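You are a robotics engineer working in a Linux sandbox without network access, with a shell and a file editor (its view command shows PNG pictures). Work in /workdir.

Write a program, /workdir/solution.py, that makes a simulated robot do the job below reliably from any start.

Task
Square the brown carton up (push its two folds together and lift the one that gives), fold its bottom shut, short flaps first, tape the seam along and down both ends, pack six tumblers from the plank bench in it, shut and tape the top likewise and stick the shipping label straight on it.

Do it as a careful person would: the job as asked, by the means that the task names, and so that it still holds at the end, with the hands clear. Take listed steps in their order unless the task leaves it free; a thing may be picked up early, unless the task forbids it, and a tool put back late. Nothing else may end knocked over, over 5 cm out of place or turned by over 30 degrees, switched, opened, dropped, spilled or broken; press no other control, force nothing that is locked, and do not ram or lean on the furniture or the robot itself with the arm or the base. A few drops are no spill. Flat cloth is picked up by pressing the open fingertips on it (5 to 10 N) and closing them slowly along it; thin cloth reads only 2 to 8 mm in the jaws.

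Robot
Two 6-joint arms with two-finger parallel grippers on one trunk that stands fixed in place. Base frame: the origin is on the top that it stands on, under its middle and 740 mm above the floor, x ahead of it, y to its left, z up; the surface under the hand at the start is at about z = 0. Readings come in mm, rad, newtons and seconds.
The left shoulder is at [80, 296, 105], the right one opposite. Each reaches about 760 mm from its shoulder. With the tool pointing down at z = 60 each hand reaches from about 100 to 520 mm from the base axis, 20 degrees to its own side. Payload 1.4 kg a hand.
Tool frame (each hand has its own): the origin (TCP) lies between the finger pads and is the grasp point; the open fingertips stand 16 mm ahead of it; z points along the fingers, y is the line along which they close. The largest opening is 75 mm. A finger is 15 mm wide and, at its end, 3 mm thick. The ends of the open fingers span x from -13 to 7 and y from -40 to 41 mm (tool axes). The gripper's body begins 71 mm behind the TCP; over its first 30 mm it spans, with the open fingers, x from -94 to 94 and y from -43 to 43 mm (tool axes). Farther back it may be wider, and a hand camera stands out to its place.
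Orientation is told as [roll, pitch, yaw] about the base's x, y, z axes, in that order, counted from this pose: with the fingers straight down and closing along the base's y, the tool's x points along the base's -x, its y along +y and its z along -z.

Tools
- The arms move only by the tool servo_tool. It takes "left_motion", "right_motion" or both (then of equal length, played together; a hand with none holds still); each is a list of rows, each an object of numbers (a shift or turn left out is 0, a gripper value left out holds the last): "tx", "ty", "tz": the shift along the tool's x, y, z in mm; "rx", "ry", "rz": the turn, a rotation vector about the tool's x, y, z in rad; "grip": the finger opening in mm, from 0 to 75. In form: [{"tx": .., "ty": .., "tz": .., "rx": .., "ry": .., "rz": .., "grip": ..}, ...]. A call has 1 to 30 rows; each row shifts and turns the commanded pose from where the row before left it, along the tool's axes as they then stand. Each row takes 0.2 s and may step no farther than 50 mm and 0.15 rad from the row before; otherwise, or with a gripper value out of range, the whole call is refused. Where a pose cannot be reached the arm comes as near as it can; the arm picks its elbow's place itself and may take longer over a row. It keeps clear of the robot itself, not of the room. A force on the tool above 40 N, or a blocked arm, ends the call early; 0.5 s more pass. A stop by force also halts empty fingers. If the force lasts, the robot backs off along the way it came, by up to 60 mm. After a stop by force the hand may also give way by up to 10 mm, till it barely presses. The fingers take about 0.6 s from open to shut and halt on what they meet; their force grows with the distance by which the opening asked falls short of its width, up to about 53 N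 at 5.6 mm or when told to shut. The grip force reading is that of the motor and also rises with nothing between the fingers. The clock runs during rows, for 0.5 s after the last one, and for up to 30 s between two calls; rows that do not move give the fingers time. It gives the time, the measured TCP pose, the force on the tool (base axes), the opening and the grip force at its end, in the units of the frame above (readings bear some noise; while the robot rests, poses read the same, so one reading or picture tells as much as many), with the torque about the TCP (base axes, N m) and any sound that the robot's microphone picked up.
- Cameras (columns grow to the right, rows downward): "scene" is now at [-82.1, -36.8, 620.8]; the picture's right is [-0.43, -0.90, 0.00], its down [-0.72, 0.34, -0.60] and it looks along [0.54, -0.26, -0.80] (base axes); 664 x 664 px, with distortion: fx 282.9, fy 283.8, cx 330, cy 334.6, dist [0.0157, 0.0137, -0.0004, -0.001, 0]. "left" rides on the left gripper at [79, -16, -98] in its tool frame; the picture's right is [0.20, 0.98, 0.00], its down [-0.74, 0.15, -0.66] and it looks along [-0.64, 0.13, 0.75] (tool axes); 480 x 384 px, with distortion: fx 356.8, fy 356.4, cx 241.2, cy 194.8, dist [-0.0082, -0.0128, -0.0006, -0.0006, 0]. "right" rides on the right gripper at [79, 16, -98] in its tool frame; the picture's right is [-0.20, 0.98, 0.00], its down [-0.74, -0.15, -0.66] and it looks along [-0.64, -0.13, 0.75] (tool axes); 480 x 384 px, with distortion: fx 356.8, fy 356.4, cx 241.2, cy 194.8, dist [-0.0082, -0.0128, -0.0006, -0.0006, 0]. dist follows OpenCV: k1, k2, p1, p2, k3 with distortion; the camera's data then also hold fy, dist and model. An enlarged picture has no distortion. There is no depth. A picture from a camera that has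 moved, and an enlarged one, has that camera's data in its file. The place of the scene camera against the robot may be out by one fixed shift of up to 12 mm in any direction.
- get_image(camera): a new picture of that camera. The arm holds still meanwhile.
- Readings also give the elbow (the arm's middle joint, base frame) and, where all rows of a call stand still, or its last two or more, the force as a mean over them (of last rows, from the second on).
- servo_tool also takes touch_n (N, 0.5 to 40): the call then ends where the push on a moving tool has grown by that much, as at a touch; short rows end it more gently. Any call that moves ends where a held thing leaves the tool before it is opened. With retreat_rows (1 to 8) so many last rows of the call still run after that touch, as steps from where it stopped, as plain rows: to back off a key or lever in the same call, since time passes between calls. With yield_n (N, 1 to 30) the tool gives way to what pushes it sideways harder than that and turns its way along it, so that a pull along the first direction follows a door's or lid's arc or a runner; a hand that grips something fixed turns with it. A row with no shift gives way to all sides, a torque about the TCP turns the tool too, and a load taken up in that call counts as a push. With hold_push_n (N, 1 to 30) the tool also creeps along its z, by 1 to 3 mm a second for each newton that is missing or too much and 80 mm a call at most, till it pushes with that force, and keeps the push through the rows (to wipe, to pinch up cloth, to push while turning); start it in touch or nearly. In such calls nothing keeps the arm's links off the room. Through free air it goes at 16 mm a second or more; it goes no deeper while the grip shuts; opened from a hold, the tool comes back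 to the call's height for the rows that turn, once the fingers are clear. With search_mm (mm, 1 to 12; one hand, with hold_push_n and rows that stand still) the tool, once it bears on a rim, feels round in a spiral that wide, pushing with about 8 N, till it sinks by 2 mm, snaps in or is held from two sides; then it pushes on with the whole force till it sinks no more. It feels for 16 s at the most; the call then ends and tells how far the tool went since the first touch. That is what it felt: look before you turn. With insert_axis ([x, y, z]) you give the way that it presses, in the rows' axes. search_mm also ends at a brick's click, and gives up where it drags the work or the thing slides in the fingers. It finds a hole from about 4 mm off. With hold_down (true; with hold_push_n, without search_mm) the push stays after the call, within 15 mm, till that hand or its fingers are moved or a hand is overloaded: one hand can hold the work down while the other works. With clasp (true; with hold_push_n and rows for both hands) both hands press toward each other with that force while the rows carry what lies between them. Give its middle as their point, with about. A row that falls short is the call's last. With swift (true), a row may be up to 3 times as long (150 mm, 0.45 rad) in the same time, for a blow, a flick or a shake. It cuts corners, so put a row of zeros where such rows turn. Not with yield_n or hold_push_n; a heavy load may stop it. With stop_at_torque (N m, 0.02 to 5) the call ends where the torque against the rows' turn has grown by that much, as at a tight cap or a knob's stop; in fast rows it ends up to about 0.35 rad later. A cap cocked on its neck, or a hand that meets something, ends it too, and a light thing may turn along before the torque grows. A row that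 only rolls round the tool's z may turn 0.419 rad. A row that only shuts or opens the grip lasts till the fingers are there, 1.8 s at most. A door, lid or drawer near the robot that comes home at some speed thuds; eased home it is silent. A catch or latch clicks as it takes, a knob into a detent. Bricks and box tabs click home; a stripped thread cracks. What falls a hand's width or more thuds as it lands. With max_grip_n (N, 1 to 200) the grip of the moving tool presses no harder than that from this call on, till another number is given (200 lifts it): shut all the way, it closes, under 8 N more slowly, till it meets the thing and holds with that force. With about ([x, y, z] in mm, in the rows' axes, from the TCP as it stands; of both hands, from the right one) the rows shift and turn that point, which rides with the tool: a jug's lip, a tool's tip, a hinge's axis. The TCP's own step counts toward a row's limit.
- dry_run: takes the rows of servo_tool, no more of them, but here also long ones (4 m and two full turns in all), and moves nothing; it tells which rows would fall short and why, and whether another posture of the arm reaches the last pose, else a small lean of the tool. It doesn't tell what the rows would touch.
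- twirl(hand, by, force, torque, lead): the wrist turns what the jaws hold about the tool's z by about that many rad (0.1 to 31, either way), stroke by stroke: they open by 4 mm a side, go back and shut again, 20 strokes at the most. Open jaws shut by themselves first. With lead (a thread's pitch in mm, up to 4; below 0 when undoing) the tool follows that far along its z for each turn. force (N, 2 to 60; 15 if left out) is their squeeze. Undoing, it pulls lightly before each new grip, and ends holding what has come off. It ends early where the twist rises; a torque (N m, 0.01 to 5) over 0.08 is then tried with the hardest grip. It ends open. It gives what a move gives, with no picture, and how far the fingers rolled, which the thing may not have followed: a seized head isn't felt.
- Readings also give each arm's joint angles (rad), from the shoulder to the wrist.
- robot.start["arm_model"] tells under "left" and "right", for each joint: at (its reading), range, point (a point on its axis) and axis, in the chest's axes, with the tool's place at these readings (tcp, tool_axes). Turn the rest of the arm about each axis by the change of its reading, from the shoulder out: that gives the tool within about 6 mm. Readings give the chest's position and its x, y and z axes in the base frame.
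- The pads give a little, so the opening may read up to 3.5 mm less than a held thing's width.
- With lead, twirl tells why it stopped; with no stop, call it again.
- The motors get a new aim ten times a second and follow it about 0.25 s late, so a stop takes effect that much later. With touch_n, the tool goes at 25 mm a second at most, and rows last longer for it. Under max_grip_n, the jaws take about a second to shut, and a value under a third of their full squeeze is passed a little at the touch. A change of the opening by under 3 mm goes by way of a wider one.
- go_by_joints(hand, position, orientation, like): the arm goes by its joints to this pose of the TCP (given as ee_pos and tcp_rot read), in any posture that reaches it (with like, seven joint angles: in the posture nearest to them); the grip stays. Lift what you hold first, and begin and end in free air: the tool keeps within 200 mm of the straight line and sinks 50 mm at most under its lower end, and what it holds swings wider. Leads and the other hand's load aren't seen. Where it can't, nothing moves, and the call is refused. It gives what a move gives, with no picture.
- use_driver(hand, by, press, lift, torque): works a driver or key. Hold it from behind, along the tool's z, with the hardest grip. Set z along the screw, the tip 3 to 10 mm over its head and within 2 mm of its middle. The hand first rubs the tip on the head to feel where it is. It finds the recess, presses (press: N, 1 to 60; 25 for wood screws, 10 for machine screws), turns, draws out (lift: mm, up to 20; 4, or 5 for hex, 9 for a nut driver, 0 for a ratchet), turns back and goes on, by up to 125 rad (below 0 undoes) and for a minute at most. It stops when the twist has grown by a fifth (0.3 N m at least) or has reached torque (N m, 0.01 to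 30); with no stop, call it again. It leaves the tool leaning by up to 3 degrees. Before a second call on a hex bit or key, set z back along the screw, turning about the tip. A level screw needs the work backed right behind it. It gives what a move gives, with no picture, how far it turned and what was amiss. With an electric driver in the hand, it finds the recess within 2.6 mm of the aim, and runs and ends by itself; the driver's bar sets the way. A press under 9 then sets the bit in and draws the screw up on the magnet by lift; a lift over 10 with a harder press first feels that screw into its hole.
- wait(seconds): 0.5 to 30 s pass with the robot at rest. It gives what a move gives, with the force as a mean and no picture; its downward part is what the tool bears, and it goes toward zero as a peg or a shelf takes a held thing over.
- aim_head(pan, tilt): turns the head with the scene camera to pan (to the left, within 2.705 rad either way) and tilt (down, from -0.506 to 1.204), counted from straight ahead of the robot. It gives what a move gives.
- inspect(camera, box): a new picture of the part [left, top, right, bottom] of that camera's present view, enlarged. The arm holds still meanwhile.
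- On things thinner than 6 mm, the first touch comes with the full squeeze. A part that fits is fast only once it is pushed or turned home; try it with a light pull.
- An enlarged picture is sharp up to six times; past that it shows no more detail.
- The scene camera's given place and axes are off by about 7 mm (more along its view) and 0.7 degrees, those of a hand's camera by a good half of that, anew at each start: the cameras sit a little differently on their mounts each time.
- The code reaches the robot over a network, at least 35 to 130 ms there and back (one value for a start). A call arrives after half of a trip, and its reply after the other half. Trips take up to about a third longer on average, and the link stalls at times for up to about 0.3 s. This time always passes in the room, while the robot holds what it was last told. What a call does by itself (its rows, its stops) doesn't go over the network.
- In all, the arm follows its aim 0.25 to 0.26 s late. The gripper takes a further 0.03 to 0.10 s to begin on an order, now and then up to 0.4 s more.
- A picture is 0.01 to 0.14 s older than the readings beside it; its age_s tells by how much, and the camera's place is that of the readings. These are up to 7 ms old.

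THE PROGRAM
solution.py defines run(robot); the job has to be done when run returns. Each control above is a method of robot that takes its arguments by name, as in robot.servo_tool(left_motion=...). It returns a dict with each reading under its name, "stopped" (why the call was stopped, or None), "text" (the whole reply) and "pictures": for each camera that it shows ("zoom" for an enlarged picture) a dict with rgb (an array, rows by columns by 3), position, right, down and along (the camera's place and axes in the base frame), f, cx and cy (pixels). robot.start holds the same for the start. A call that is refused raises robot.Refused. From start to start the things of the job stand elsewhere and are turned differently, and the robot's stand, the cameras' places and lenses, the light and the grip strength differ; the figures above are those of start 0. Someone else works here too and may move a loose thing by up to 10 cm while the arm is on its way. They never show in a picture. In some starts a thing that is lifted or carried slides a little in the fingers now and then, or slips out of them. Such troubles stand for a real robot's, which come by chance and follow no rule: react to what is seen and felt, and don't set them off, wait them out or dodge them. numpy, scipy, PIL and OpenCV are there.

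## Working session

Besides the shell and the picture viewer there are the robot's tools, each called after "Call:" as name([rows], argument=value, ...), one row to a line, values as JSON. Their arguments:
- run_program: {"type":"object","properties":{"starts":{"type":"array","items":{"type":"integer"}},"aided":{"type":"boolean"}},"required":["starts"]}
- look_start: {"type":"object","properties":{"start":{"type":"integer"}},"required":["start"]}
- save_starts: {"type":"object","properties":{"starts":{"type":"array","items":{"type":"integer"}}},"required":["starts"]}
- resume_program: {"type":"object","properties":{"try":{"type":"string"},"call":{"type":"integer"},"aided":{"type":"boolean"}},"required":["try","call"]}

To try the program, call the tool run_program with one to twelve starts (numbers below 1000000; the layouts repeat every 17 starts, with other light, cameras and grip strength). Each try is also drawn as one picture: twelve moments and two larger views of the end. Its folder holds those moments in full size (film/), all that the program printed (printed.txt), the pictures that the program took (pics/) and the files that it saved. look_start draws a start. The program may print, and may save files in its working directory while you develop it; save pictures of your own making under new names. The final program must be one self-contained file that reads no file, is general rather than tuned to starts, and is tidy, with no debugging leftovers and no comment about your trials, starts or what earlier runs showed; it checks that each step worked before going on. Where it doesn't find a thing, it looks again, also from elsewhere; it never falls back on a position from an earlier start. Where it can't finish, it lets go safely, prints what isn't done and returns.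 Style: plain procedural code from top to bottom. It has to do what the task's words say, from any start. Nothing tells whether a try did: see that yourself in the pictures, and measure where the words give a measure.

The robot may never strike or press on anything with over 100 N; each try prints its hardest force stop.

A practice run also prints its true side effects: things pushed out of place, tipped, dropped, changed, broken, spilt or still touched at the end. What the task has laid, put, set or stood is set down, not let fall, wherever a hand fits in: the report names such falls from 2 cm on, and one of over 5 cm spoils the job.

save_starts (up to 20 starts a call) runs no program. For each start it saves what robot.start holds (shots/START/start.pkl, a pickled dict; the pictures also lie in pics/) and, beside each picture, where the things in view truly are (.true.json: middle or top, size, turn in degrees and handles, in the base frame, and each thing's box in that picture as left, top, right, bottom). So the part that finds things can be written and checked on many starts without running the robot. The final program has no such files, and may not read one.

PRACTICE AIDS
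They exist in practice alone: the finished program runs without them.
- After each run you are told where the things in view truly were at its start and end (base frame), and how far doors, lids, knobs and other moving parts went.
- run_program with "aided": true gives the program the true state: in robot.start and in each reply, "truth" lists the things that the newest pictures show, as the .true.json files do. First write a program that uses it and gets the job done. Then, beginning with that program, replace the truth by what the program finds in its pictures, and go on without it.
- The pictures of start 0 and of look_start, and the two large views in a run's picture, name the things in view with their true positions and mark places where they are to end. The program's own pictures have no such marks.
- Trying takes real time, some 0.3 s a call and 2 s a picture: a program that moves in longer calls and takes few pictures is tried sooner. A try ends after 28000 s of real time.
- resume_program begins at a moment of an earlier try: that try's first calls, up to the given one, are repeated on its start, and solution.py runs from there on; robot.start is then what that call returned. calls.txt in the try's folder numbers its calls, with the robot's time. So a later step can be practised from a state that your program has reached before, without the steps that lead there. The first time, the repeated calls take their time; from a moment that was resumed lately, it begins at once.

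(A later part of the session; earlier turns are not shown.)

```bash
cd /workdir && cat src/z_job.py
```

```text
# ---------------------------------------------------------------- the job, step by step
# Each step starts from what it sees, so that it can be taken up again after a mishap.

def make_room():
    """Moves the tumblers and, if it must be, the label feeder out of the way of the carton and the hands."""
    gather_tumblers()
    label, berth = STATE['label'], feeder_berth()
    zones = WORK_ZONE + gun_lane()
    if berth is not label:
        zones += [solid(T, (-50, 110), (-190, 190), (-75, 100)) for T in frames_along([label, berth], 40)]
    note_label(berth)
    zones += [solid(T, (-180, 180), (-125, 125), (0, 100)) for T in flat_route()]
    note_label(label)
    clear_tumblers(zones)
    if berth is not label:
        slide_feeder(berth, confirm_label)
        see_label()
    gather_tumblers()
    clear_tumblers(zones)


def fetch_carton():
    for tried in range(6):
        distance, angle = apart(STATE['carton'], SQUARING_SITE)
        if distance < 14 and angle < 0.08 + 0.02 * tried:
            return
        spots = [(x, y, 13) for y in (0, 30, -30) for x in (-60, 0, -100, 60)]
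        margin, way = drag_poses(flat_route(), spots)
        print('drag', round(distance), round(np.degrees(angle)), 'margin', margin)  # DEV
        if margin < 0:
            break
        drag(way)
        note_carton(SQUARING_SITE, FLAT)
        park('right')
        see_carton()
    raise Trouble('the flat carton cannot be brought between the arms')


def square_up():
    if STATE['shape'] is FLAT:
        fetch_carton()
        flat = STATE['carton']
        square_carton()
        note_carton(flat @ place(-70, 0, 0), TUBE)
        park('right')
        if see_carton((STATE['carton'], TUBE), (flat, FLAT)) is FLAT:
            raise Trouble('the carton has not opened')


def tip_over(before, after, site, turn, half):
    """Rolls the carton from one shape into the next, unless it has that already."""
    if STATE['shape'] is before:
        bring_carton(site, 14)
        start = STATE['carton']
        goal = pose(site[:3, 3], start[:3, :3])
        roll_over(start @ place(0, 0, turn), half, goal)
        if see_carton((goal, after), (start, before)) is before:
            raise Trouble('the carton has not turned over')


def stand_bottom_up():
    tip_over(TUBE, STANDING, STANDING_SITE, 90, 104)


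def fold_bottom_short_flaps():
    bring_carton(STANDING_SITE, 14)
    fold_flap_pair(STATE['carton'] @ place(0, 0, 90), 102, 158, (52, 30), 0, 20, 138)
    see_carton((STATE['carton'], HALF_FOLDED), (STATE['carton'], STANDING))
    if min(see_flaps(0, 1)) < 66:
        raise Trouble('a short bottom flap has not stayed down')


def fold_bottom_long_flaps():
    if apart(STATE['carton'], SITE)[1] > 0.6:
        turn_by_flap(SITE)
        see_carton()
    bring_carton(SITE)
    fold_flap_pair(STATE['carton'], 72, 162, (57, 57), 0.45, 0, 90)
    see_carton((STATE['carton'], BOTTOM_FOLDED), (STATE['carton'], HALF_FOLDED))
    if min(see_flaps(2, 3)) < 35:
        raise Trouble('a long bottom flap has not stayed down')


def tape_shut(shut, depth):
    bring_carton(SITE)
    loose = STATE['shape']
    take_gun()
    whole = tape_seam(shut, depth)
    park('left')
    put_gun_down()
    park('right')
    if see_carton((STATE['carton'], shut), (STATE['carton'], loose)) is not shut or not tape_shows() or not whole:
        raise Trouble('the tape does not run unbroken along the seam and down both ends')


def tape_bottom():
    tape_shut(BOTTOM_TAPED, 52)


def turn_upright():
    tip_over(BOTTOM_TAPED, ON_END, SITE, 0, 74)
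    tip_over(ON_END, UPRIGHT, SITE, 0, 74)
    bring_carton(SITE)
    park('left', 'right')


def pack():
    gather_tumblers()
    for _ in range(20):
        if len(STATE['packed']) == 6:
            return
        pack_next()
    raise Trouble('not all tumblers are packed')


def fold_top_short_flaps():
    bring_carton(SITE)
    angles = see_flaps(0, 1)
    carton = crease_top_short_flaps([h for h, angle in zip(('left', 'right'), angles) if angle < 52])
    see_carton((carton, TOP_CREASED), (carton, UPRIGHT))
    if min(see_flaps(0, 1)) < 52:
        raise Trouble('a short top flap has not stayed down')


def fold_top():
    travel({h: 0 for h in SIDE}, **{h: at_top_end(h, STATE['carton'], -22, 46) for h in SIDE})
    hold_top_short_flaps()
    fold_top_long_flaps()
    note_carton(STATE['carton'], TOP_FOLDED)
    park('left', 'right')
    see_carton((STATE['carton'], TOP_FOLDED), (STATE['carton'], TOP_CREASED))
    if min(see_flaps(2, 3)) < 38:
        raise Trouble('a long top flap has not stayed down')


def tape_top():
    tape_shut(TOP_TAPED, 41)


def return_gun():
    """Slides the gun back to where it lay, rather a little short of it than beyond."""
    def back(leeway):
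        distance = max(np.linalg.norm(apply(STATE['gun'], p) - apply(home, p)) for p in (0 * X, ROLL))
        print('gun from home', distance, np.degrees(apart(STATE['gun'], home)[1]))  # DEV
        return distance < 35 * leeway and apart(STATE['gun'], home)[1] < 0.35 * leeway

    home = STATE['homes']['gun']
    see_gun()
    for _ in range(7):
        if back(1) or not drag_gun(shifted(home, -15 * rz(bearing(home[:3, 3]))[:, 0])):
            break
    if not back(1.4):
        print('The tape gun lies a little short of its old place.')


def stick_label():
    if 'labelled' not in STATE:
        see_label()
        for _ in range(3):
            margin, site, hand, pick, lay, help_poses, spot, azimuth, up = label_plan()
            if site is STATE['carton']:
                break
            bring_carton(site)
        if margin < 0 or site is not STATE['carton']:
            raise Trouble('the hands have no room to bring the label to the carton')
        STATE['label spot'] = inverse(site) @ spot
        lay_label(hand, pick, lay, help_poses, azimuth, up)
    see_carton()
    label, size = fit_label(STATE['carton view'], STATE['carton'] @ STATE['label spot'])
    if np.abs(size - (100, 76)).max() > 15:
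        raise Trouble('the label does not lie on the carton')
    smooth_label(label)
    see_carton()
    label, size = fit_label(STATE['carton view'], label)
    print('label', (inverse(STATE['carton']) @ label)[:2, 3], np.degrees(yaw_of(inverse(STATE['carton']) @ label)), size)  # DEV
    if abs(np.sin(yaw_of(inverse(STATE['carton']) @ label))) > 0.14:
        print('The label is not quite straight.')


def return_feeder():
    label, home = STATE['label'], STATE['homes']['label']
    distance = apart(label, home)[0]
    if distance > 38:
        goal = between(label, home, 1 - 20 / distance)
        outline = apply(goal, FEEDER_OUTLINE[:-4])
        here = STATE['carton']
        for site in [here] + LABEL_SITES:
            note_carton(site, TOP_TAPED)
            if solid_distance(outline, STATE['solids']['carton']).min() > 10 and feeder_clasp(goal)[0] > 5:
                break
        note_carton(here, TOP_TAPED)
        bring_carton(site)
        slide_feeder(goal, lambda: None)


def withdraw():
    """Sets down what the hands hold and takes them clear."""
    stopped = STATE['reading'].get('stopped')
    for hand in SIDE:
        name, spot, _ = STATE['holding'].get(hand, (None, None, None))
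        if name and name != 'label' and (gap(hand) < 10 or 'left the tool' in str(stopped)):
            let_go(hand, 62)
            name, STATE['missed'] = None, True
        if name is None and gap(hand) < 10:
            set_grip(hand, 20)
        STATE['command'][hand] = read_pose(hand)
        STATE['astray'].add(hand)
        if np.abs(true_joints(hand, aim(hand)) - PARKED).max() > 0.2:
            move(step=15, **{hand: max((raised(hand, aim(hand), up) for up in (60, 30, 0)), key=lambda T: reach_margin(hand, T) > 0)})
        realign(hand)
    for hand, (name, spot, _) in list(STATE['holding'].items()):
        if OTHER[hand] not in STATE['holding']:
            park(OTHER[hand])
        if name == 'gun':
            put_gun_down()
        elif name != 'label':
            put_tumbler(hand, spot)
    park('left', 'right')


def look_again():
    """After a mishap: where the carton and the loose things are now."""
    if 'homes' in STATE:
        if STATE['shape'] is FLAT:
            note_carton(search('carton', flat_carton_in), FLAT)
        else:
            see_carton()
        if 'labelled' not in STATE:
            see_label()


STEPS = [(calibrate, 'calibrating the arms'), (survey, 'finding the things'), (make_room, 'making room'),
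         (square_up, 'squaring the carton up'), (stand_bottom_up, 'standing it bottom up'),
         (fold_bottom_short_flaps, 'folding the short bottom flaps'), (fold_bottom_long_flaps, 'folding the long bottom flaps'),
         (tape_bottom, 'taping the bottom'), (turn_upright, 'turning the carton upright'), (pack, 'packing the tumblers'),
         (fold_top_short_flaps, 'folding the short top flaps'), (fold_top, 'folding the long top flaps'),
         (tape_top, 'taping the top'), (return_gun, 'putting the tape gun back'), (stick_label, 'sticking the label on'),
         (return_feeder, 'putting the label feeder back')]


def see_through(step, words):
    """Does a step, and takes it up again a few times where it goes wrong. Tells whether it got done."""
    for tried in range(6):
        try:
            if tried:
                withdraw()
                look_again()
            step()
            return True
        except (Trouble, STATE['robot'].Refused) as trouble:
            print('While %s: %s' % (words, trouble))
            DEV_TROUBLE(step, tried)  # DEV
    return False


def run(robot):
    begin(robot)
    undone = []
    for k, (step, words) in enumerate(STEPS):
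        if not see_through(step, words):
            try:
                withdraw()
            except (Trouble, robot.Refused) as trouble:
                print('The hands are not clear: %s' % trouble)
            undone.append(words)
            if step not in (return_gun, stick_label):
                undone += [words for _, words in STEPS[k + 1:]]
                break
    print('Not done: %s.' % ', '.join(undone) if undone else 'The carton is packed, taped and labelled.')
```

```bash
cd /workdir && cat src/b_move.py src/b_room.py
```

```text
# ---------------------------------------------------------------- moving

STATE = {}
STIFFNESS = vec(80, 80, 80, 10.5, 10.5, 10.5)


class Trouble(Exception):
    """A step of the job could not be done."""


def begin(robot):
    STATE.update(robot=robot, reading=robot.start, scene_fix=np.eye(4),
                 sag=np.zeros(6), load={h: (0, None) for h in SIDE},
                 offset={h: np.zeros(6) for h in SIDE}, shift={h: np.zeros(3) for h in SIDE},
                 mount={h: np.eye(4) for h in SIDE}, solids={}, astray=set(), tumblers={}, fallen={}, holding={}, packed=[], held={h: np.zeros((0, 3)) for h in SIDE})
    STATE['command'] = {h: read_pose(h) for h in SIDE}


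def read_joints(hand, reading=None):
    return np.delete((reading or STATE['reading'])[hand + '_joint angles'], 2)


def read_pose(hand, reading=None):
    reading = reading or STATE['reading']
    R = Rotation.from_euler('xyz', reading[hand + '_tcp_rot']).as_matrix() @ TOOL_DOWN
    return pose(reading[hand + '_ee_pos'], R)


def joint_error(hand, q):
    return STATE['offset'][hand] + STATE['sag'] * gravity_load(hand, q)


def to_true(hand, T):
    """Where the tool truly is when it reads T."""
    q = ik(hand, T)[0]
    return true_pose(hand, q + joint_error(hand, q))


def true_pose(hand, q):
    return shifted(fk(hand, q), STATE['shift'][hand])


def true_joints(hand, T):
    return ik(hand, shifted(T, -STATE['shift'][hand]))[0]


def motor_joints(hand, T):
    q = true_joints(hand, T)
    return q - joint_error(hand, q - joint_error(hand, q)) + load_lead(hand, q)


def load_lead(hand, q):
    """How far the motors' aims must lead for the joints to bear what the hand carries."""
    weight, centre = STATE['load'][hand]
    return 1e-3 * weight * jacobian(hand, q, centre)[2] / STIFFNESS if weight else np.zeros(6)


def where(hand):
    return to_true(hand, read_pose(hand))


def aim(hand):
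    told = ik(hand, STATE['command'][hand])[0]
    q = told + joint_error(hand, told)
    for _ in range(3):
        read = told - load_lead(hand, q)
        q = read + joint_error(hand, read)
    return true_pose(hand, q)


def jacobian(hand, q, point):
    """How a point of the tool shifts (mm) and how the tool turns for each joint."""
    T = fk(hand, q)
    others = [fk(hand, q + 1e-4 * step) for step in np.eye(6)]
    return np.array([np.r_[apply(U, point) - apply(T, point), turn_vector(U[:3, :3] @ T[:3, :3].T)]
                     for U in others]).T / 1e-4


def joint_range(hand):
    offset = STATE['offset'][hand]
    return Q_LOW + np.maximum(offset, 0) + 0.01, Q_HIGH + np.minimum(offset, 0) - 0.01


def pushing(hand, T, push, point=TIP):
    """The pose to ask for so that the soft arm, held at T, pushes with that force (N) at a point of the tool."""
    q = true_joints(hand, T)
    q = q + 1e-3 * jacobian(hand, q, point)[:3].T @ np.asarray(push, float) / STIFFNESS
    allowed = np.clip(q, *joint_range(hand))
    return true_pose(hand, allowed if np.abs(allowed - q).max() < 0.1 else q)


def tip_in(frame, hand, point=TIP):
    return apply(inverse(frame) @ where(hand), point)


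def gap(hand):
    return STATE['reading'][hand + '_finger_gap']


def reach_margin(hand, T):
    q, margin = ik(hand, shifted(T, -STATE['shift'][hand]))
    q = q - STATE['offset'][hand]
    return min(margin, (q - Q_LOW).min(), (Q_HIGH - q).min())


def within_reach(hand, T):
    """The pose itself, or else the nearest one that the joints allow, rather tilted than shifted."""
    def miss(q):
        U = true_pose(hand, q)
        return np.r_[U[:3, 3] - T[:3, 3], 30 * turn_vector(U[:3, :3] @ T[:3, :3].T)]

    if reach_margin(hand, T) >= 0.005:
        return T
    low, high = joint_range(hand)
    low[2] += FOREARM_BEND + 0.05
    nearest = true_pose(hand, least_squares(miss, np.clip(true_joints(hand, T), low + 1e-3, high - 1e-3), bounds=(low, high)).x)
    if max(np.divide(apart(nearest, T), (10, 0.25))) > 1:
        raise Trouble('the %s hand cannot reach where it should go' % hand)
    return nearest


def apart(A, B):
    """Distance (mm) and angle (rad) between two poses."""
    cosine = (np.trace(A[:3, :3].T @ B[:3, :3]) - 1) / 2
    return np.linalg.norm(A[:3, 3] - B[:3, 3]), np.arccos(np.clip(cosine, -1, 1))


def between(A, B, share):
    turn = turn_vector(A[:3, :3].T @ B[:3, :3])
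    return pose(A[:3, 3] + share * (B[:3, 3] - A[:3, 3]), A[:3, :3] @ turn_matrix(share * turn))


def play(paths, grips=None, **options):
    """Runs the hands through equally long lists of true poses, a row each. Tells whether it ended at a touch."""
    count = len(next(iter(paths.values())))
    for first in range(0, count, 30):
        motions = {}
        for hand, path in paths.items():
            rows = []
            for T in path[first:first + 30]:
                goal = fk(hand, motor_joints(hand, T))
                step = inverse(STATE['command'][hand]) @ goal
                row = dict(zip(('tx', 'ty', 'tz', 'rx', 'ry', 'rz'),
                               map(float, [*step[:3, 3], *turn_vector(step[:3, :3])])))
                if grips and hand in grips:
                    row['grip'] = float(grips[hand])
                rows.append(row)
                STATE['command'][hand] = goal
            motions[hand + '_motion'] = rows
        reading = STATE['reading'] = STATE['robot'].servo_tool(**motions, **options)
        if 'out of reach' in reading['text'] or reading['stopped']:
            print('   STOP', [l[:150] for l in reading['text'].split('\n') if ('stopped' in l and 'as was asked' not in l) or 'out of reach' in l])  # DEV
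            STATE['astray'] |= set(paths)
        if reading['stopped']:
            for hand in paths:
                STATE['command'][hand] = read_pose(hand)
            if 'touch_n' in options:
                return True
            raise Trouble('a move ended early: %s' % reading['stopped'])
    return False


def realign(hand):
    """After a move that ended early, gives the arm its aim anew as a whole pose. Needs free air."""
    if hand in STATE['astray']:
        T = STATE['command'][hand]
        angles = Rotation.from_matrix(T[:3, :3] @ TOOL_DOWN).as_euler('xyz')
        try:
            STATE['reading'] = STATE['robot'].go_by_joints(
                hand=hand, position=T[:3, 3].tolist(), orientation=angles.tolist(),
                like=np.insert(ik(hand, T)[0], 2, 0).tolist())
            STATE['astray'].discard(hand)
        except STATE['robot'].Refused as refusal:
            print('the %s arm keeps its aim: %s' % (hand, refusal))


def move(step=30.0, turn=0.11, grips=None, options=None, unbroken=False, **goals):
    """Straight lines through true poses; lists for two hands are passed point by point together. An unbroken move takes
    longer steps where it wouldn't fit into one call."""
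    goals = {h: g if isinstance(g, list) else [g] for h, g in goals.items()}
    legs = max(map(len, goals.values()))
    goals = {h: [aim(h)] + g + g[-1:] * (legs - len(g)) for h, g in goals.items()}
    spans = np.array([[apart(A, B) for A, B in zip(g, g[1:])] for g in goals.values()]).max(0)
    if unbroken:
        step = max(step, spans[:, 0].sum() / (29 - legs))
    counts = np.maximum(1, np.ceil((spans / [step, turn]).max(1) - 1e-6)).astype(int)
    paths = {h: [within_reach(h, between(A, B, (i + 1) / count)) for A, B, count in zip(g, g[1:], counts) for i in range(count)]
             for h, g in goals.items()}
    return play(paths, grips, **(options or {}))


def steer(hand, T, push=(0, 0, 0), lead=(0, 0, 0), within=5.0, rounds=2, axes=(1, 1, 1), step=10.0):
    """Brings the fingertips to a pose against what resists, aiming beyond it by what they fall short along the axes.
    Gives that lead, to be kept for the next stretch."""
    for _ in range(rounds):
        move(step=step, **{hand: shifted(pushing(hand, T, push), lead)})
        short = (apply(T, TIP) - apply(where(hand), TIP)) * axes
        if np.linalg.norm(short) < within:
            break
        lead = np.clip(lead + short, -25, 25)
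    return lead


def feel_down(hand, T, point=TIP):
    """Sets a point of the hand lightly on what it is meant to touch at T, and gives the height there."""
    move(step=5, **{hand: [shifted(T, 10 * Z), pushing(hand, shifted(T, -6 * Z), -3.5 * Z, point)]})
    return apply(where(hand), point)[2]


def pause(seconds):
    STATE['reading'] = STATE['robot'].wait(seconds=seconds)


def bear_down(hand, T, push):
    """Presses on what lies under the fingertips at T."""
    steer(hand, T, -push * Z, rounds=3, within=3, axes=(1, 1, 0))


def lean_on(hand, push, point=TIP):
    """Pushes from where the hand stands; less hard where the soft arm trails its aim so far that it counts as blocked."""
    T, resting = where(hand), read_pose(hand)
    for share in (1, 0.8, 0.6):
        try:
            return move(step=10, **{hand: pushing(hand, T, share * push, point)})
        except Trouble:
            if 'blocked' not in str(STATE['reading']['stopped']):
                raise
            STATE['command'][hand] = resting
    raise Trouble('the %s arm is blocked' % hand)


def joint_path(hand, waypoints, step=42.0):
    path = []
    for qa, qb in zip(waypoints, waypoints[1:]):
        probes = [true_pose(hand, qa + (qb - qa) * k / 8) for k in range(9)]
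        spans = np.array([apart(A, B) for A, B in zip(probes, probes[1:])])
        count = max(1, int(np.ceil(8 * (spans / [step, step / 320]).max())))
        path += [true_pose(hand, qa + (qb - qa) * (k + 1) / count) for k in range(count)]
    return path


def swing(grips=None, **goals):
    """Moves by the joints to true joint angles."""
    paths = {h: joint_path(h, [true_joints(h, aim(h)), np.asarray(q, float)]) for h, q in goals.items()}
    count = max(map(len, paths.values()))
    return play({h: p + p[-1:] * (count - len(p)) for h, p in paths.items()}, grips)


def set_grip(hand, opening, **options):
    play({hand: [aim(hand)]}, {hand: opening}, **options)
    return gap(hand)


# ---------------------------------------------------------------- room to move

def hand_points(hand, opening):
    """Points on the outline of a gripper and its camera, in the tool's frame."""
    points = []
    for s in (1, -1):
        for x, z, thick in ((7, 16, 2), (-4, 16, 2), (7, -15, 7), (-35, -15, 7), (7, -40, 18), (-62, -42, 18),
                            (-92, -58, 27), (-45, -58, 27), (7, -58, 27)):
            points += [(x, s * opening / 2, z), (x, s * min(opening / 2 + thick, 56), z)]
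        points += [(x, s * 43, z) for x in (-92, -45, 5) for z in (-70, -95)]
    points += [(-CRANK + 30 * np.cos(a), 30 * np.sin(a), z) for a in np.arange(8) * np.pi / 4 for z in (-120, -155, -190)]
    side = -16 * SIDE[hand]
    points += [vec(90, side, -116) + 18 * s * axis for s in (1, -1) for axis in np.eye(3)]
    return np.array(points + [(x, side / 2, -123) for x in (10, 35, 60)], float)


def line_distance(points, a, b):
    share = np.clip((points - a) @ (b - a) / ((b - a) @ (b - a)), 0, 1)
    return np.linalg.norm(points - a - share[:, None] * (b - a), axis=1).min()


def postures(hand, T, outline):
    """Points of a hand and its arm, as they truly stand and as the robot reckons them, with the thickness around each."""
    q = true_joints(hand, T)
    clouds = []
    for angles, shift in ((q, STATE['shift'][hand]), (q - joint_error(hand, q), 0)):
        tool, joints = arm_chain(hand, angles)
        arm = joints[:-1, None] + np.linspace(0, 1, 6)[:, None] * np.diff(joints, axis=0)[:, None]
        clouds.append(np.vstack([arm.reshape(-1, 3), apply(tool, outline)]) + shift)
    return clouds, np.r_[np.full(24, 36), np.zeros(len(outline))]


def body_room(hand, clouds):
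    margin, foot = np.inf, vec(60, 300 * SIDE[hand], 0)
    for cloud, shift in zip(clouds, (STATE['shift'][hand], 0)):
        arm, points = cloud[:24], cloud[24:]
        margin = min(margin, line_distance(points - shift, foot, foot + 110 * Z) - 80,
                     line_distance(points, arm[0], arm[5]) - 62, line_distance(points, 0 * Z, 600 * Z) - 32,
                     line_distance(points, 0 * Z, 30 * Z) - 55, line_distance(arm, 0 * Z, 600 * Z) - 62)
    return margin


def bench_room(cloud, outline):
    return min(cloud[24:][outline[:, 2] < -30, 2].min() - 5, cloud[12:24, 2].min() - 45)


def room(hand, T, outline):
    """The least of a pose's margins, in mm: to the bench, to the robot's own body and (scaled) to the joints' limits."""
    margin = 100 * reach_margin(hand, T)
    if margin < 0:
        return margin
    clouds = postures(hand, T, outline)[0]
    return min(margin, body_room(hand, clouds), bench_room(clouds[0], outline))


def pushing_room(hand, T, push, opening=0):
    """The margin to the robot's own body and to the joints' limits of the aim for a push."""
    T = pushing(hand, T, push)
    return min(100 * reach_margin(hand, T) + 15, body_room(hand, postures(hand, T, hand_points(hand, opening))[0][1:] * 2))


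def raised(hand, T, height):
    """The pose that much higher, leaning away from the arm's base as little as the wrist allows."""
    across = unit(np.cross(T[:3, 3] - [60, 300 * SIDE[hand], 0], Z))
    poses = [pose(T[:3, 3] + height * Z, turn_matrix(tilt * across) @ T[:3, :3]) for tilt in np.arange(0, 0.8, 0.04)]
    return max(poses, key=lambda U: min(0.08, reach_margin(hand, U)))


def solid(frame, *spans):
    """A box, given by its spans along the frame's axes."""
    return inverse(frame @ pose(np.mean(spans, 1))), np.ptp(spans, axis=1) / 2


def solid_distance(points, box):
    over = np.abs(apply(box[0], points)) - box[1]
    return np.linalg.norm(np.maximum(over, 0), axis=-1) + np.minimum(over.max(-1), 0)


def arm_at(hand, T=None, opening=None):
    """The points of an arm, for the other one to keep clear of."""
    return postures(hand, aim(hand) if T is None else T, hand_points(hand, gap(hand) if opening is None else opening))


def clearance(hand, T, outline, ignore=(), other=None, floor=-np.inf):
    """Like room, and also to the things on the bench, to the other arm, and of the lowest point to a floor."""
    margin = 100 * reach_margin(hand, T)
    if margin < 0:
        return margin - 30
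    clouds, thick = postures(hand, T, outline)
    margin = min(margin + 15, body_room(hand, clouds), bench_room(clouds[0], outline))
    load = apply(T, STATE['held'][hand])
    points, around = np.vstack([clouds[0], load]), np.r_[thick, np.zeros(len(load))]
    margin = min(margin, points[:, 2].min() - floor)
    for name, box in STATE['solids'].items():
        if name not in ignore:
            margin = min(margin, (solid_distance(points, box) - around).min())
    if other is not None:
        for own, size, theirs in ((points, around, other[0][0]), (clouds[1], thick, other[0][1])):
            margin = min(margin, (cdist(own, theirs) - size[:, None] - other[1]).min() - 10)
    return margin


def joint_ways(first, last):
    """Lists of joint angles to pass: straight, then more and more raised, then by ever wider detours."""
    yield [first, last]
    lift = vec(0, 1, 1, 1, 1, 0)
    for up, over in sorted(itertools.product((0, 0.3, 0.6, 1), repeat=2), key=sum)[1:]:
        yield [first] + [q + share * lift * (PARKED - q) for q, share in ((first, up), (last, over)) if share] + [last]
    chance = np.random.default_rng(0)
    for spread in np.linspace(0.15, 0.7, 300):
        vias = first + np.outer((0.3, 0.7), last - first) + spread * (chance.normal(size=6) + chance.normal(size=(2, 6)) / 2)
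        yield [first, *np.clip(vias, Q_LOW + 0.25, Q_HIGH - 0.25), last]


def plan_way(hand, goal, opening, other):
    """The first of these ways that keeps 25 mm from everything, or as much as its ends allow."""
    outline = hand_points(hand, opening)
    ends = [(T[:3, 3], clearance(hand, T, outline, other=other, floor=0)) for T in (aim(hand), goal)]
    best = (-np.inf, None)
    for way in joint_ways(true_joints(hand, aim(hand)), true_joints(hand, goal)):
        spare = np.inf
        for q in np.vstack([np.linspace(a, b, 2 + int(np.abs(b - a).max() / 0.07))[1:] for a, b in zip(way, way[1:])]):
            T = true_pose(hand, q)
            needed = min(25, *(margin - 4 + 0.15 * np.linalg.norm(T[:3, 3] - end) for end, margin in ends))
            spare = min(spare, clearance(hand, T, outline, other=other, floor=0) - needed)
            if spare < best[0]:
                break
        best = max(best, (spare, way), key=lambda option: option[0])
        if spare >= 0:
            break
    if best[0] < 0 or min(m for _, m in ends) < 8: print('   tight way', hand, round(best[0]), [round(m) for _, m in ends])  # DEV
    if best[0] < -18:
        raise Trouble('no free way for the %s arm' % hand)
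    return joint_path(hand, best[1])


def travel(grips=None, **goals):
    """Takes one hand or both through free air to poses that may lie far off."""
    paths = {}
    for hand, goal in goals.items():
        opening = max((grips or {}).get(hand, 0), gap(hand))
        paths[hand] = plan_way(hand, within_reach(hand, goal), opening, None if OTHER[hand] in goals else arm_at(OTHER[hand]))
    count = max(map(len, paths.values()))
    paths = {h: p + p[-1:] * (count - len(p)) for h, p in paths.items()}
    if len(paths) == 2 and min(clearance('left', A, hand_points('left', 75), STATE['solids'], arm_at('right', B, 75))
                               for A, B in list(zip(paths['left'], paths['right']))[2:-2] or [goals.values()]) < 0:
        for hand, goal in goals.items():
            travel(grips, **{hand: goal})
    else:
        play(paths, grips)
    for hand in goals:
        realign(hand)


def park(*hands):
    goals = {h: true_pose(h, PARKED) for h in hands if np.abs(true_joints(h, aim(h)) - PARKED).max() > 0.05}
    if goals:
        travel(**goals)


def roomiest(hand, ways, opening=0, ignore=(), other=None, extra=lambda T: np.inf, ample=25):
    """Of several lists of poses, the first with ample clearance or else the clearest, and its margin."""
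    outline = hand_points(hand, opening)
    best = (-np.inf, None)
    for way in ways:
        margin = ample
        for T in way:
            margin = min(margin, clearance(hand, T, outline, ignore, other), extra(T))
            if margin <= best[0]:
                break
        else:
            best = (margin, way)
            if margin >= ample:
                break
    return best
```

```bash
cd /workdir && cat src/g_shift.py src/i_turn.py src/j_flaps.py
```

```text
# ---------------------------------------------------------------- shifting things over the bench

BENCH_FRICTION, DRAG_TIP = 0.38, vec(6, 0, 16)
ASKEW = 5  # the open carton is clasped that far off its middle, so that the squeeze holds it open
WORK_ZONE = [solid(np.eye(4), (30, far), across, (0, 250)) for far, across in ((358, (-55, 30)), (335, (-130, 130)), (315, (-300, 320)))]
FEEDER_GRIPS = {'left': 0, 'right': 66}  # the aims of two hands that press hard overlap, so they must interlock
FEEDER_OUTLINE = np.vstack([pieces_of(loop(rectangle(-26, 92, -60, 60, -40)))[:, 0], rectangle(-50, 0, -38, 38, 0)])


def frames_along(stations, spacing):
    frames = [stations[0]]
    for A, B in zip(stations, stations[1:]):
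        count = max(1, int(np.ceil(max(np.divide(apart(A, B), (spacing, spacing / 200))))))
        frames += [between(A, B, (k + 1) / count) for k in range(count)]
    return frames


def sweep_room(frames, outline, boxes):
    """How far a thing stays from these boxes on its way. What it stands close to at first only must not get closer."""
    margin = np.inf
    for box in boxes:
        distances = [solid_distance(apply(T, outline), box).min() for T in frames]
        margin = min(margin, min(distances) + max(0, 22 - distances[0]))
    return margin


def drag_poses(frames, spots):
    """The roomiest way for both right fingertips to stay on one of these spots of the flat carton while it passes the
    frames. They turn a little farther, since the carton's turn trails theirs."""
    def ways():
        for spot, turn in itertools.product(np.array(spots), np.radians([0, 30, -30, 60, -60, 90, -90])):
            outward = [bearing(apply(T, spot)) - yaw_of(T) for T in (frames[0], frames[-1])]
            azimuth = outward[0] + wrap(outward[1] - outward[0]) / 2 + turn
            beyond = frames[-1] @ pose(spot, rz(np.clip(wrap(yaw_of(frames[-1]) - yaw_of(frames[0])), -0.13, 0.13))) @ pose(-spot)
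            tilted = ((T @ fingers_at(spot, leaning(azimuth, tilt), DRAG_TIP) for tilt in np.arange(0, 1.11, 0.05))
                      for T in frames[:-1] + [beyond])
            way = [next((T for T in poses if reach_margin('right', T) > 0.07), None) for poses in map(list, tilted)]
            if all(T is not None for T in way):
                yield [raised('right', way[0], 50), *way, raised('right', way[-1], 50)]

    return roomiest('right', ways(), 75, ['carton'], ample=18)


def drag(way):
    """Presses the open right fingertips on the flat carton and takes it along. Its height is felt anew for each stretch."""
    travel({'right': 75}, right=way[0])
    confirm_carton()
    move(step=10, right=[raised('right', way[1], 12), pushing('right', way[1], -7 * Z, DRAG_TIP)])
    for first in range(1, len(way) - 2, 3):
        stretch = way[first:min(first + 4, len(way) - 1)]
        start, end = apply(stretch[0], DRAG_TIP), apply(stretch[-1], DRAG_TIP)
        level = np.clip(apply(where('right'), DRAG_TIP)[2] - start[2], -10, 10) * Z
        force = BENCH_FRICTION * 13 * unit(end - start + 1e-6) - 12 * Z
        move(step=12, right=[pushing('right', shifted(T, level), force, DRAG_TIP) for T in stretch])
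        print('   drag', level[2].round(), (apply(where('right'), DRAG_TIP) - end).round())  # DEV
    here = where('right')
    move(step=8, right=[pushing('right', here, -7 * Z, DRAG_TIP), raised('right', here, 15), raised('right', here, 50)])


def carry_poses(hand, start, goal, spot, opening, ignore, steepest=0.75):
    """Poses for clasping a spot of the wall on the hand's side, from one place to another."""
    def at(frame, out, lean):
        return frame @ on_wall(spot + SIDE[hand] * out * Y, -SIDE[hand] * Y, 0 * Z, lean)

    return roomiest(hand, ([raised(hand, at(start, 25, lean), up), at(start, 14, lean), at(start, 0, lean),
                            at(goal, 0, lean), at(goal, 16, lean), raised(hand, at(goal, 25, lean), 70)]
                           for up in (70, 35) for lean in (0.65, 0.5, 0.75, 0.35, 0.95, 1.1) if lean <= steepest), opening, ignore, ample=14)


def carry(poses, start, goal, grips, squeeze, pull, lift, confirm):
    """Clasps a thing between both hands and takes it from one place to another."""
    def clasped(hand, k, frame, up, force):
        return pushing(hand, shifted(poses[hand][k], up * Z), force - squeeze * SIDE[hand] * frame[:3, 1])

    force = pull * unit(goal[:3, 3] - start[:3, 3] + 1e-6)
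    travel(grips, **{h: poses[h][0] for h in SIDE})
    confirm()
    move(step=20, **{h: poses[h][1] for h in SIDE})
    ways = {h: [poses[h][2], clasped(h, 2, start, 0, 0), clasped(h, 2, start, lift, force),
                clasped(h, 3, goal, lift, force), clasped(h, 3, goal, 0, 0), poses[h][3], poses[h][4]] for h in SIDE}
    move(step=8, unbroken=squeeze > 10, **ways)
    move(step=20, **{h: poses[h][5] for h in SIDE})


def carton_clasp(goal):
    """Where the carton is clasped to take it to the goal: the margin, each hand's poses, and the two frames."""
    start, shape = STATE['carton'], STATE['shape']
    crosswise = abs(start[1, 0]) > 0.8
    turn = place(0, 0, -90 * np.sign(start[1, 0]) if crosswise else 0)
    across = (104 if crosswise else 74) * Y - ASKEW * ((shape is TUBE) * Z + (shape is STANDING) * X)
    options = []
    for ahead in (0, 8, 16):
        spot = vec(ahead, 0, max(55, shape['height']))
        plans = {h: carry_poses(h, start @ turn, goal @ turn, spot + SIDE[h] * across, 45, ['carton']) for h in SIDE}
        options.append((min(plan[0] for plan in plans.values()), {h: plans[h][1] for h in SIDE}, start @ turn, goal @ turn))
        if options[-1][0] > 5 or shape is not TUBE:
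            break
    return max(options, key=lambda option: option[0])


def bring_carton(goal, within=8.0):
    """Carries the carton to the goal unless it stands close enough to it."""
    for last in (False, False, True):
        distance, angle = apart(STATE['carton'], goal)
        if max(distance, 130 * angle) < within * (1 + last):
            return
        margin, poses, start, end = carton_clasp(goal)
        print('carry', round(distance), round(np.degrees(angle)), 'margin', round(margin))  # DEV
        if margin < -20 or last:
            raise Trouble('the carton cannot be brought to its place')
        loaded = len(STATE['packed']) / 6
        carry(poses, start, end, dict.fromkeys(SIDE, 45), 5 + 3 * loaded, loaded, 8, confirm_carton)
        see_carton((goal, STATE['shape']))


def feeder_clasp(goal, ignore=()):
    start, end = (T @ pose((41, 0, -LABEL_HEIGHT)) for T in (STATE['label'], goal))
    plans = {h: carry_poses(h, start, end, vec(0, 60 * SIDE[h], 35), FEEDER_GRIPS[h], ['feeder', 'label', *ignore], 1.1) for h in SIDE}
    return min(plan[0] for plan in plans.values()), {h: plans[h][1] for h in SIDE}, start, end


def feeder_berth():
    """The nearest place for the feeder outside the work zone."""
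    label, best = STATE['label'], (-np.inf, None)
    boxes = [STATE['solids'][name] for name in ('wall', 'leaflet', 'gun')]
    for shift in sorted([0 * Z, *level_grid(-10, 200, -200, 200, 10).reshape(-1, 3)], key=np.linalg.norm):
        goal = shifted(label, shift)
        if min(solid_distance(apply(goal, FEEDER_OUTLINE), zone).min() for zone in WORK_ZONE) > (8 if shift.any() else -3):
            if not shift.any():
                return label
            margin = sweep_room(frames_along([label, goal], 30), FEEDER_OUTLINE, boxes)
            margin = min(margin, feeder_clasp(goal, STATE['tumblers'])[0] if margin > best[0] else margin)
            best = max(best, (margin, goal), key=lambda option: option[0])
            if margin > 12:
                break
    print('berth', best[0], best[1][:2, 3] - label[:2, 3])  # DEV
    if best[0] < 0:
        raise Trouble('there is no place to slide the label feeder to')
    return best[1]


def slide_feeder(goal, confirm):
    margin, poses, start, end = feeder_clasp(goal)
    print('slide feeder', margin)  # DEV
    if margin < -5:
        raise Trouble('the hands have no room beside the label feeder')
    carry(poses, start, end, FEEDER_GRIPS, 15, 7, 0, confirm)
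    note_label(goal)
    park('left', 'right')


# ---------------------------------------------------------------- squaring the carton and turning it over

SQUARING_SITE, STANDING_SITE, SITE = place(192, -22, -90), place(195, -5, -90), place(192, -40, 10)
TRUNK_CLEAR = 52


def flat_route():
    """The frames through which the flat carton is dragged to its site, clear of what stands on the bench."""
    outline = pieces_of(loop(rectangle(-170, 170, -115, 115, 6)))[:, 0]
    boxes = [STATE['solids'][name] for name in ('feeder', 'leaflet', 'gun', 'handle')]
    start, best = STATE['carton'], (-np.inf, None)
    half_way = between(start, SQUARING_SITE, 0.5)
    detours = sorted(itertools.product((0, -25, -50, -80, -110), (0, -60, -120), (0, 12, -12, 24)), key=lambda d: np.abs(d).sum())
    for dx, dy, turn in detours:
        frames = frames_along([start, shifted(half_way, (dx, dy, 0)) @ place(0, 0, turn), SQUARING_SITE], 35)
        best = max(best, (min(22, sweep_room(frames, outline, boxes)) - 1e-3 * len(frames), frames), key=lambda option: option[0])
        if best[0] > 21:
            break
    print('route', best[0], len(best[1]))  # DEV
    return best[1]


def wedge(azimuth, tilt, up):
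    """Tilted fingers, one above the other."""
    return tool_axes(leaning(azimuth, tilt)[:, 2], up * Z)


def square_carton():
    """The left fingertips stop one fold. A right fingertip pushes the other toward it, lifts it and swings it well past
    upright, since the card springs back. The fold gives only if it is pushed at the crease between its two layers."""
    sheet, point = STATE['carton'] @ place(0, 0, 90), vec(2, -37.5, 16)
    onward = sheet[:3, 1]

    def stop(z, push=0, down=0):
        return pushing('left', sheet @ fingers_at((0, 180, z), wedge(-1.15, 0.65, -1)), -push * onward - down * Z)

    def lifter(spot, push=0, up=0):
        return pushing('right', sheet @ fingers_at((0, *spot), wedge(1.43, 0.42, 1), point), push * onward + up * Z, point)

    def tip():
        return tip_in(sheet, 'right', point)[1:]

    def span():
        return np.linalg.norm(tip() - tip_in(sheet, 'left')[1:])

    def along_arc(*stations):
        return [lifter(fold + (140 - 140 * np.cos(np.radians(angle)), 140 * np.sin(np.radians(angle)) - 5), push, up)
                for angle, push, up in stations]

    travel({'left': 0, 'right': 75}, left=stop(60), right=lifter((-185, 60)))
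    confirm_carton()
    move(step=15, left=stop(22), right=lifter((-185, 22)))
    left_level, level = feel_down('left', stop(0)), feel_down('right', lifter((-185, 0)), point)
    for height in (8.2, 9.6, 7.2, 8.4, 10.8):
        move(step=3, left=stop(left_level, 0, 5), right=lifter((-185, level + 3)))
        move(step=5, right=[lifter((-162, level + 3)), lifter((-156, level + 3), 2)])
        fold, flat_span, lead = vec(tip()[0], level + height), span(), np.zeros(2)
        if not 326 < flat_span < 345:
            raise Trouble('the fingertips have missed the folds')
        move(step=4, right=lifter(fold - (12, 2)))
        for short in (5, 4, 3):
            move(step=3, right=lifter(fold + lead - (short, 0)))
            lead += 0.8 * (fold - (short, 0) - tip())
        move(step=4, right=lifter(fold + lead, 3, 0.7))
        print('   fold', height, round(flat_span), (tip() - fold).round(1))  # DEV
        if tip()[0] < fold[0] + 4:
            fold = tip()
            move(step=8, left=stop(left_level, 5, 5), right=along_arc((2, 5, 0.7), (3, 8, 0.7), (8, 10, 0.7), (8, 15, 0.7)))
            if span() > flat_span - 12:
                move(step=8, left=stop(left_level, 4, 5), right=along_arc((16, 14, 0.5), (26, 11, 0), (40, 8, 0)))
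                print('   span', round(span() - flat_span), (tip() - fold).round())  # DEV
                if span() < flat_span - 12:
                    break
                move(step=8, left=stop(left_level, 0, 5), right=along_arc((26, 6, 0.5), (12, 5, 0.5), (3, 3, 0.5)))
        move(step=8, left=stop(left_level, 0, 5), right=[lifter((-165, tip()[1] + 1)), lifter((-185, level + 10))])
    else:
        raise Trouble('the fold does not give')
    move(step=8, left=stop(left_level, 1, 5), right=along_arc((50, 7, 0), (62, 6.5, -1), (75, 6, -2), (90, 6, -4), (100, 4, -8)))
    print('   at 100', (tip() - fold).round())  # DEV
    move(left=[shifted(stop(30), sheet[:3, :3] @ (25, 25, 0)), shifted(stop(90), sheet[:3, :3] @ (50, 45, 0))])
    swing(left=PARKED)
    move(step=8, right=along_arc((110, 2, -8), (120, 1, -8), (135, 2, -12)))
    print('   at 135', (tip() - fold).round())  # DEV
    pause(2)
    move(step=8, right=along_arc((120, 0, -4), (105, 0, -2), (90, 0, 0)) + [lifter((-90, 170))])


def clasp_path(hand, spots, turns, inward, opening):
    """Poses that keep both fingertips on a wall while it turns, with the hand leaning where the arm has most room."""
    outline = hand_points(hand, opening)
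    knots = [0, len(spots) // 2, len(spots) - 1]
    options = []
    for first in np.linspace(0.25, 0.75, 11):
        best = [max((min(room(hand, on_wall(spots[k] - back * inward, inward, turns[k] - first * turns[-1], lean), outline)
                         for back in (-15, 12)), lean) for lean in np.radians([15, 22, 30, 37])) for k in knots]
        options.append((min(best)[0], first, [lean for _, lean in best]))
    margin, first, leans = max(options)
    print('clasp', hand, round(margin), first, np.degrees(leans))  # DEV
    return [on_wall(spot, inward, turn - first * turns[-1], np.interp(k, knots, leans))
            for k, (spot, turn) in enumerate(zip(spots, turns))]


def roll_over(frame, half, goal):
    """Clasps the two walls that stand half from the middle along the frame's y, and tips the carton's top away from
    the robot by a quarter turn, with its middle ending over the goal."""
    def beside(hand, centre):
        ways = ([raised(hand, on_wall(centre - (half + 25) * inward[hand], inward[hand], 0 * Z, lean), up)]
                for up in (70, 45) for lean in (0.6, 0.75))
        return roomiest(hand, ways, 30, ['carton'], ample=18)[1][0]

    axis, carton = frame[:3, 1], STATE['carton']
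    middle = apply(carton, STATE['shape']['height'] * Z)
    outline = apply(carton, carton_panels(**STATE['shape'])[0].reshape(-1, 3)) - middle
    shares = np.r_[0, np.linspace(0, 0.82, 8), 0.82, 1]
    lifts = np.r_[0, np.full(8, 18), 0, -3]
    centres = []
    for share, lift in zip(shares, lifts):
        behind, _, below = (outline @ turn_matrix(axis * np.pi / 2 * share).T).min(0)
        x, y, _ = middle + share * (goal[:3, 3] - middle)
        centres.append(vec(max(x, TRUNK_CLEAR - behind) if 0 < share < 1 else x, y, lift - below))
    turns = [axis * np.pi / 2 * min(share, 0.82) for share in shares]
    inward = {h: -SIDE[h] * axis for h in SIDE}
    across = [half * axis - (STATE['shape'] is TUBE) * ASKEW * turn_matrix(turn)[:, 2] for turn in turns]
    paths = {h: clasp_path(h, centres + SIDE[h] * np.array(across), turns, inward[h], 30) for h in SIDE}
    travel({h: 30 for h in SIDE}, **{h: beside(h, centres[0]) for h in SIDE})
    confirm_carton()
    move(**{h: shifted(paths[h][0], -12 * inward[h]) for h in SIDE})
    pushes = np.r_[np.full(len(shares) - 1, 6), 3]
    held = {h: [pushing(h, T, push * inward[h] + 0.5 * Z) for T, push in zip(paths[h], pushes)] for h in SIDE}
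    move(step=6, **{h: held[h][0] for h in SIDE})
    move(step=12, turn=0.07, **{h: held[h][1:] for h in SIDE})
    move(step=8, **{h: shifted(paths[h][-1], -12 * inward[h]) for h in SIDE})
    move(**{h: beside(h, centres[-1]) for h in SIDE})


def turn_by_flap(goal):
    """Holds an upright long flap of the standing carton and slides it round to the goal."""
    start, rim, options = STATE['carton'], 234, []
    for hand, side, along, tilt, roll, end in itertools.product(
            SIDE, (1, -1), (-70, 0, 70), (-0.7, -0.5, 0.5, 0.7), (0, np.pi), (goal, goal @ place(0, 0, 180))):
        grasp = pose((along, 72 * side, rim - 20), ry(tilt) @ rz(roll) @ TOOL_DOWN)
        clear = pose((along, 72 * side, rim + 20), ry(np.sign(tilt) * 1.0) @ rz(roll) @ TOOL_DOWN)
        outline = hand_points(hand, 30)
        body = apply(grasp, outline[outline[:, 2] < -65])
        poses = [start @ clear, *(between(start, end, share) @ grasp for share in np.linspace(0, 1, 5)), end @ clear]
        if (body[np.abs(body[:, 0]) < 115, 2] > rim + 8).all() and min(reach_margin(hand, T) for T in poses) > 0:
            options.append((min(clearance(hand, T, outline, ['carton']) for T in poses), hand, poses))
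    margin, hand, poses = max(options, key=lambda option: option[0], default=(-1, None, None))
    print('turn by flap', margin, hand)  # DEV
    if margin < 0:
        raise Trouble('no hand can turn the carton round')
    park(OTHER[hand])
    travel({hand: 36}, **{hand: poses[0]})
    move(step=15, **{hand: poses[1]})
    set_grip(hand, 0, max_grip_n=200)
    move(turn=0.08, **{hand: [shifted(T, 3 * Z) for T in poses[1:-1]] + [poses[-2]]})
    set_grip(hand, 36)
    move(**{hand: poses[-1]})
    note_carton(goal, STATE['shape'])
    park(hand)


# ---------------------------------------------------------------- flaps

def fold_flap_pair(frame, half, hinge, leans, yaw, opening, furthest):
    """Both hands at once fold the two upper flaps that stand half from the middle along the frame's y, and hold them
    for a while. The fingers' lean from upright goes from the first value to the second as the flaps come level."""
    def at(hand, angle, push=0.0, off=0.0):
        inward, a = -SIDE[hand] * Y, np.radians(angle)
        along, normal = np.cos(a) * Z + np.sin(a) * inward, np.cos(a) * inward - np.sin(a) * Z
        R = leaning((yaw - np.pi / 2) * SIDE[hand], np.radians(np.interp(angle, (0, 90), leans)))
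        tip = hinge * Z - half * inward + 53 * along - (2 + off) * normal
        return pushing(hand, frame @ fingers_at(tip, R), push * frame[:3, :3] @ normal)

    def go(*stations):
        move(step=10, **{h: [at(h, *station) for station in stations] for h in SIDE})
        print('   fold', stations[-1], *(tip_in(frame, h).round() for h in SIDE))  # DEV

    travel({h: opening for h in SIDE}, **{h: raised(h, at(h, 0, 0, 25), 40) for h in SIDE})
    confirm_carton()
    go((0, 0, 20), (0, 0, 5), (15, 1.5), (30, 3), (45, 4))
    go(*((angle, 4) for angle in np.linspace(60, furthest, 6)), (furthest, 7))
    pause(4)
    go(*((angle,) for angle in np.linspace(furthest - 15, furthest - 75, 5)))
    move(**{h: raised(h, shifted(aim(h), 35 * SIDE[h] * frame[:3, 1]), 40) for h in SIDE})
    park('left', 'right')


def at_top_end(hand, carton, inward, z):
    """The fingertips at the hand's own end of the upright carton, measured from that short flap's hinge."""
    if hand == 'left':
        return carton @ fingers_at((102 - inward, 33, 91 + z), leaning(-np.pi / 2, 0.35))
    return carton @ fingers_at((inward - 102, 12, 91 + z), leaning(1.05, 0.9) @ rz(-1.0))


def crease_top_short_flaps(hands):
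    """Each of these hands in turn folds its flap down onto the tumblers, while the other backs the carton's far end."""
    carton = STATE['carton']
    travel({h: 0 for h in SIDE}, **{h: raised(h, at_top_end(h, carton, -22, 46), 50) for h in SIDE})
    confirm_carton()
    move(step=15, **{h: at_top_end(h, carton, -22, 46) for h in SIDE})
    for hand in hands:
        stop, inward = OTHER[hand], -SIDE[hand] * carton[:3, 0]
        move(step=15, **{stop: at_top_end(stop, carton, -20, -12)})
        steer(stop, at_top_end(stop, carton, -3, -12), -1.5 * inward)
        lead = 0 * Z
        for depth, z in ((12, 48), (24, 48), (42, 40)):
            lead = steer(hand, at_top_end(hand, carton, depth, z), 4 * inward, lead)
            carton = carton @ pose((tip_in(carton, stop)[0] - 106 * SIDE[stop], 0, 0))
        steer(hand, at_top_end(hand, carton, 48, 15), inward - 3 * Z)
        bear_down(hand, at_top_end(hand, carton, 42, -14), 6)
        move(step=15, **{stop: [at_top_end(stop, carton, -20, -12), at_top_end(stop, carton, -22, 46)]})
        pause(6)
        snap()  # DEV
        move(step=15, **{hand: [at_top_end(hand, carton, 40, 46), at_top_end(hand, carton, -22, 46)]})
    return carton


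def hold_top_short_flaps():
    """Leaves one open finger of the left hand on each short flap."""
    carton = STATE['carton']

    def holder(x, z):
        return at_top_end('left', carton, 102 - x, z)

    move(grips={'left': 75}, left=holder(20, 55), right=at_top_end('right', carton, 38, 46))
    steer('right', at_top_end('right', carton, 38, -8), -3 * Z, within=3, rounds=3)
    lead = steer('left', holder(15, 8), -2 * Z, within=3)
    snap()  # DEV
    lead = steer('left', holder(0, -3), -2 * Z, lead, within=2, rounds=4)
    move(step=15, right=[at_top_end('right', carton, 34, 15), at_top_end('right', carton, -22, 46)])
    lead = steer('left', holder(0, -4), -4 * Z, lead, within=2.5)
    move(left=shifted(pushing('left', holder(0, -4), -4 * Z - 2.5 * carton[:3, 1]), lead))
    snap()  # DEV


def long_flap_poses(hand, carton, other):
    """Poses for the closed fingers on a long flap: beside it, along its fold, and off it again."""
    spots = ((-25, 90), (-25, 60), (-10, 60), (18, 56), (38, 46), (43, 20), (42, 2), (35, 40), (10, 75))
    side = SIDE[hand]
    turns = (rz(yaw * side) @ leaning(-side * np.pi / 2, lean) @ rz(-side * roll)
             for lean in (1.05, 0.85, 1.2) for yaw in (0.4, 0, 0.7) for roll in (1.5, 1.0, 0))
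    margin, poses = roomiest(hand, ([carton @ fingers_at((0, side * (72 - inward), 95 + z), R) for inward, z in spots[:5]]
                                    for R in turns), ignore=['carton'], other=other)
    print('long flap', hand, margin)  # DEV
    return [fingers_at(apply(carton, (0, side * (72 - inward), 95 + z)), poses[0][:3, :3]) for inward, z in spots]


def fold_top_long_flaps():
    """The right long flap takes the short ones over from the left hand, which then folds the other."""
    carton, poses = STATE['carton'], {}
    for hand in ('right', 'left'):
        inward = -SIDE[hand] * carton[:3, 1]
        way = poses[hand] = long_flap_poses(hand, carton, arm_at(OTHER[hand]))
        travel({hand: 0}, **{hand: way[0]})
        move(step=15, **{hand: way[1:3]})
        lead = steer(hand, way[3], 4.5 * inward - 2 * Z)
        snap()  # DEV
        steer(hand, way[4], 3 * inward - 3 * Z, lead)
        snap()  # DEV
        if hand == 'right':
            move(step=15, left=[shifted(where('left'), 25 * Z), raised('left', shifted(where('left'), 12 * inward), 125)])
            snap()  # DEV
        steer(hand, way[5], inward - 4 * Z)
        bear_down(hand, way[6], 10)
        snap()  # DEV
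    pause(6)
    move(step=15, **{h: poses[h][7:] for h in SIDE})
    snap()  # DEV
```

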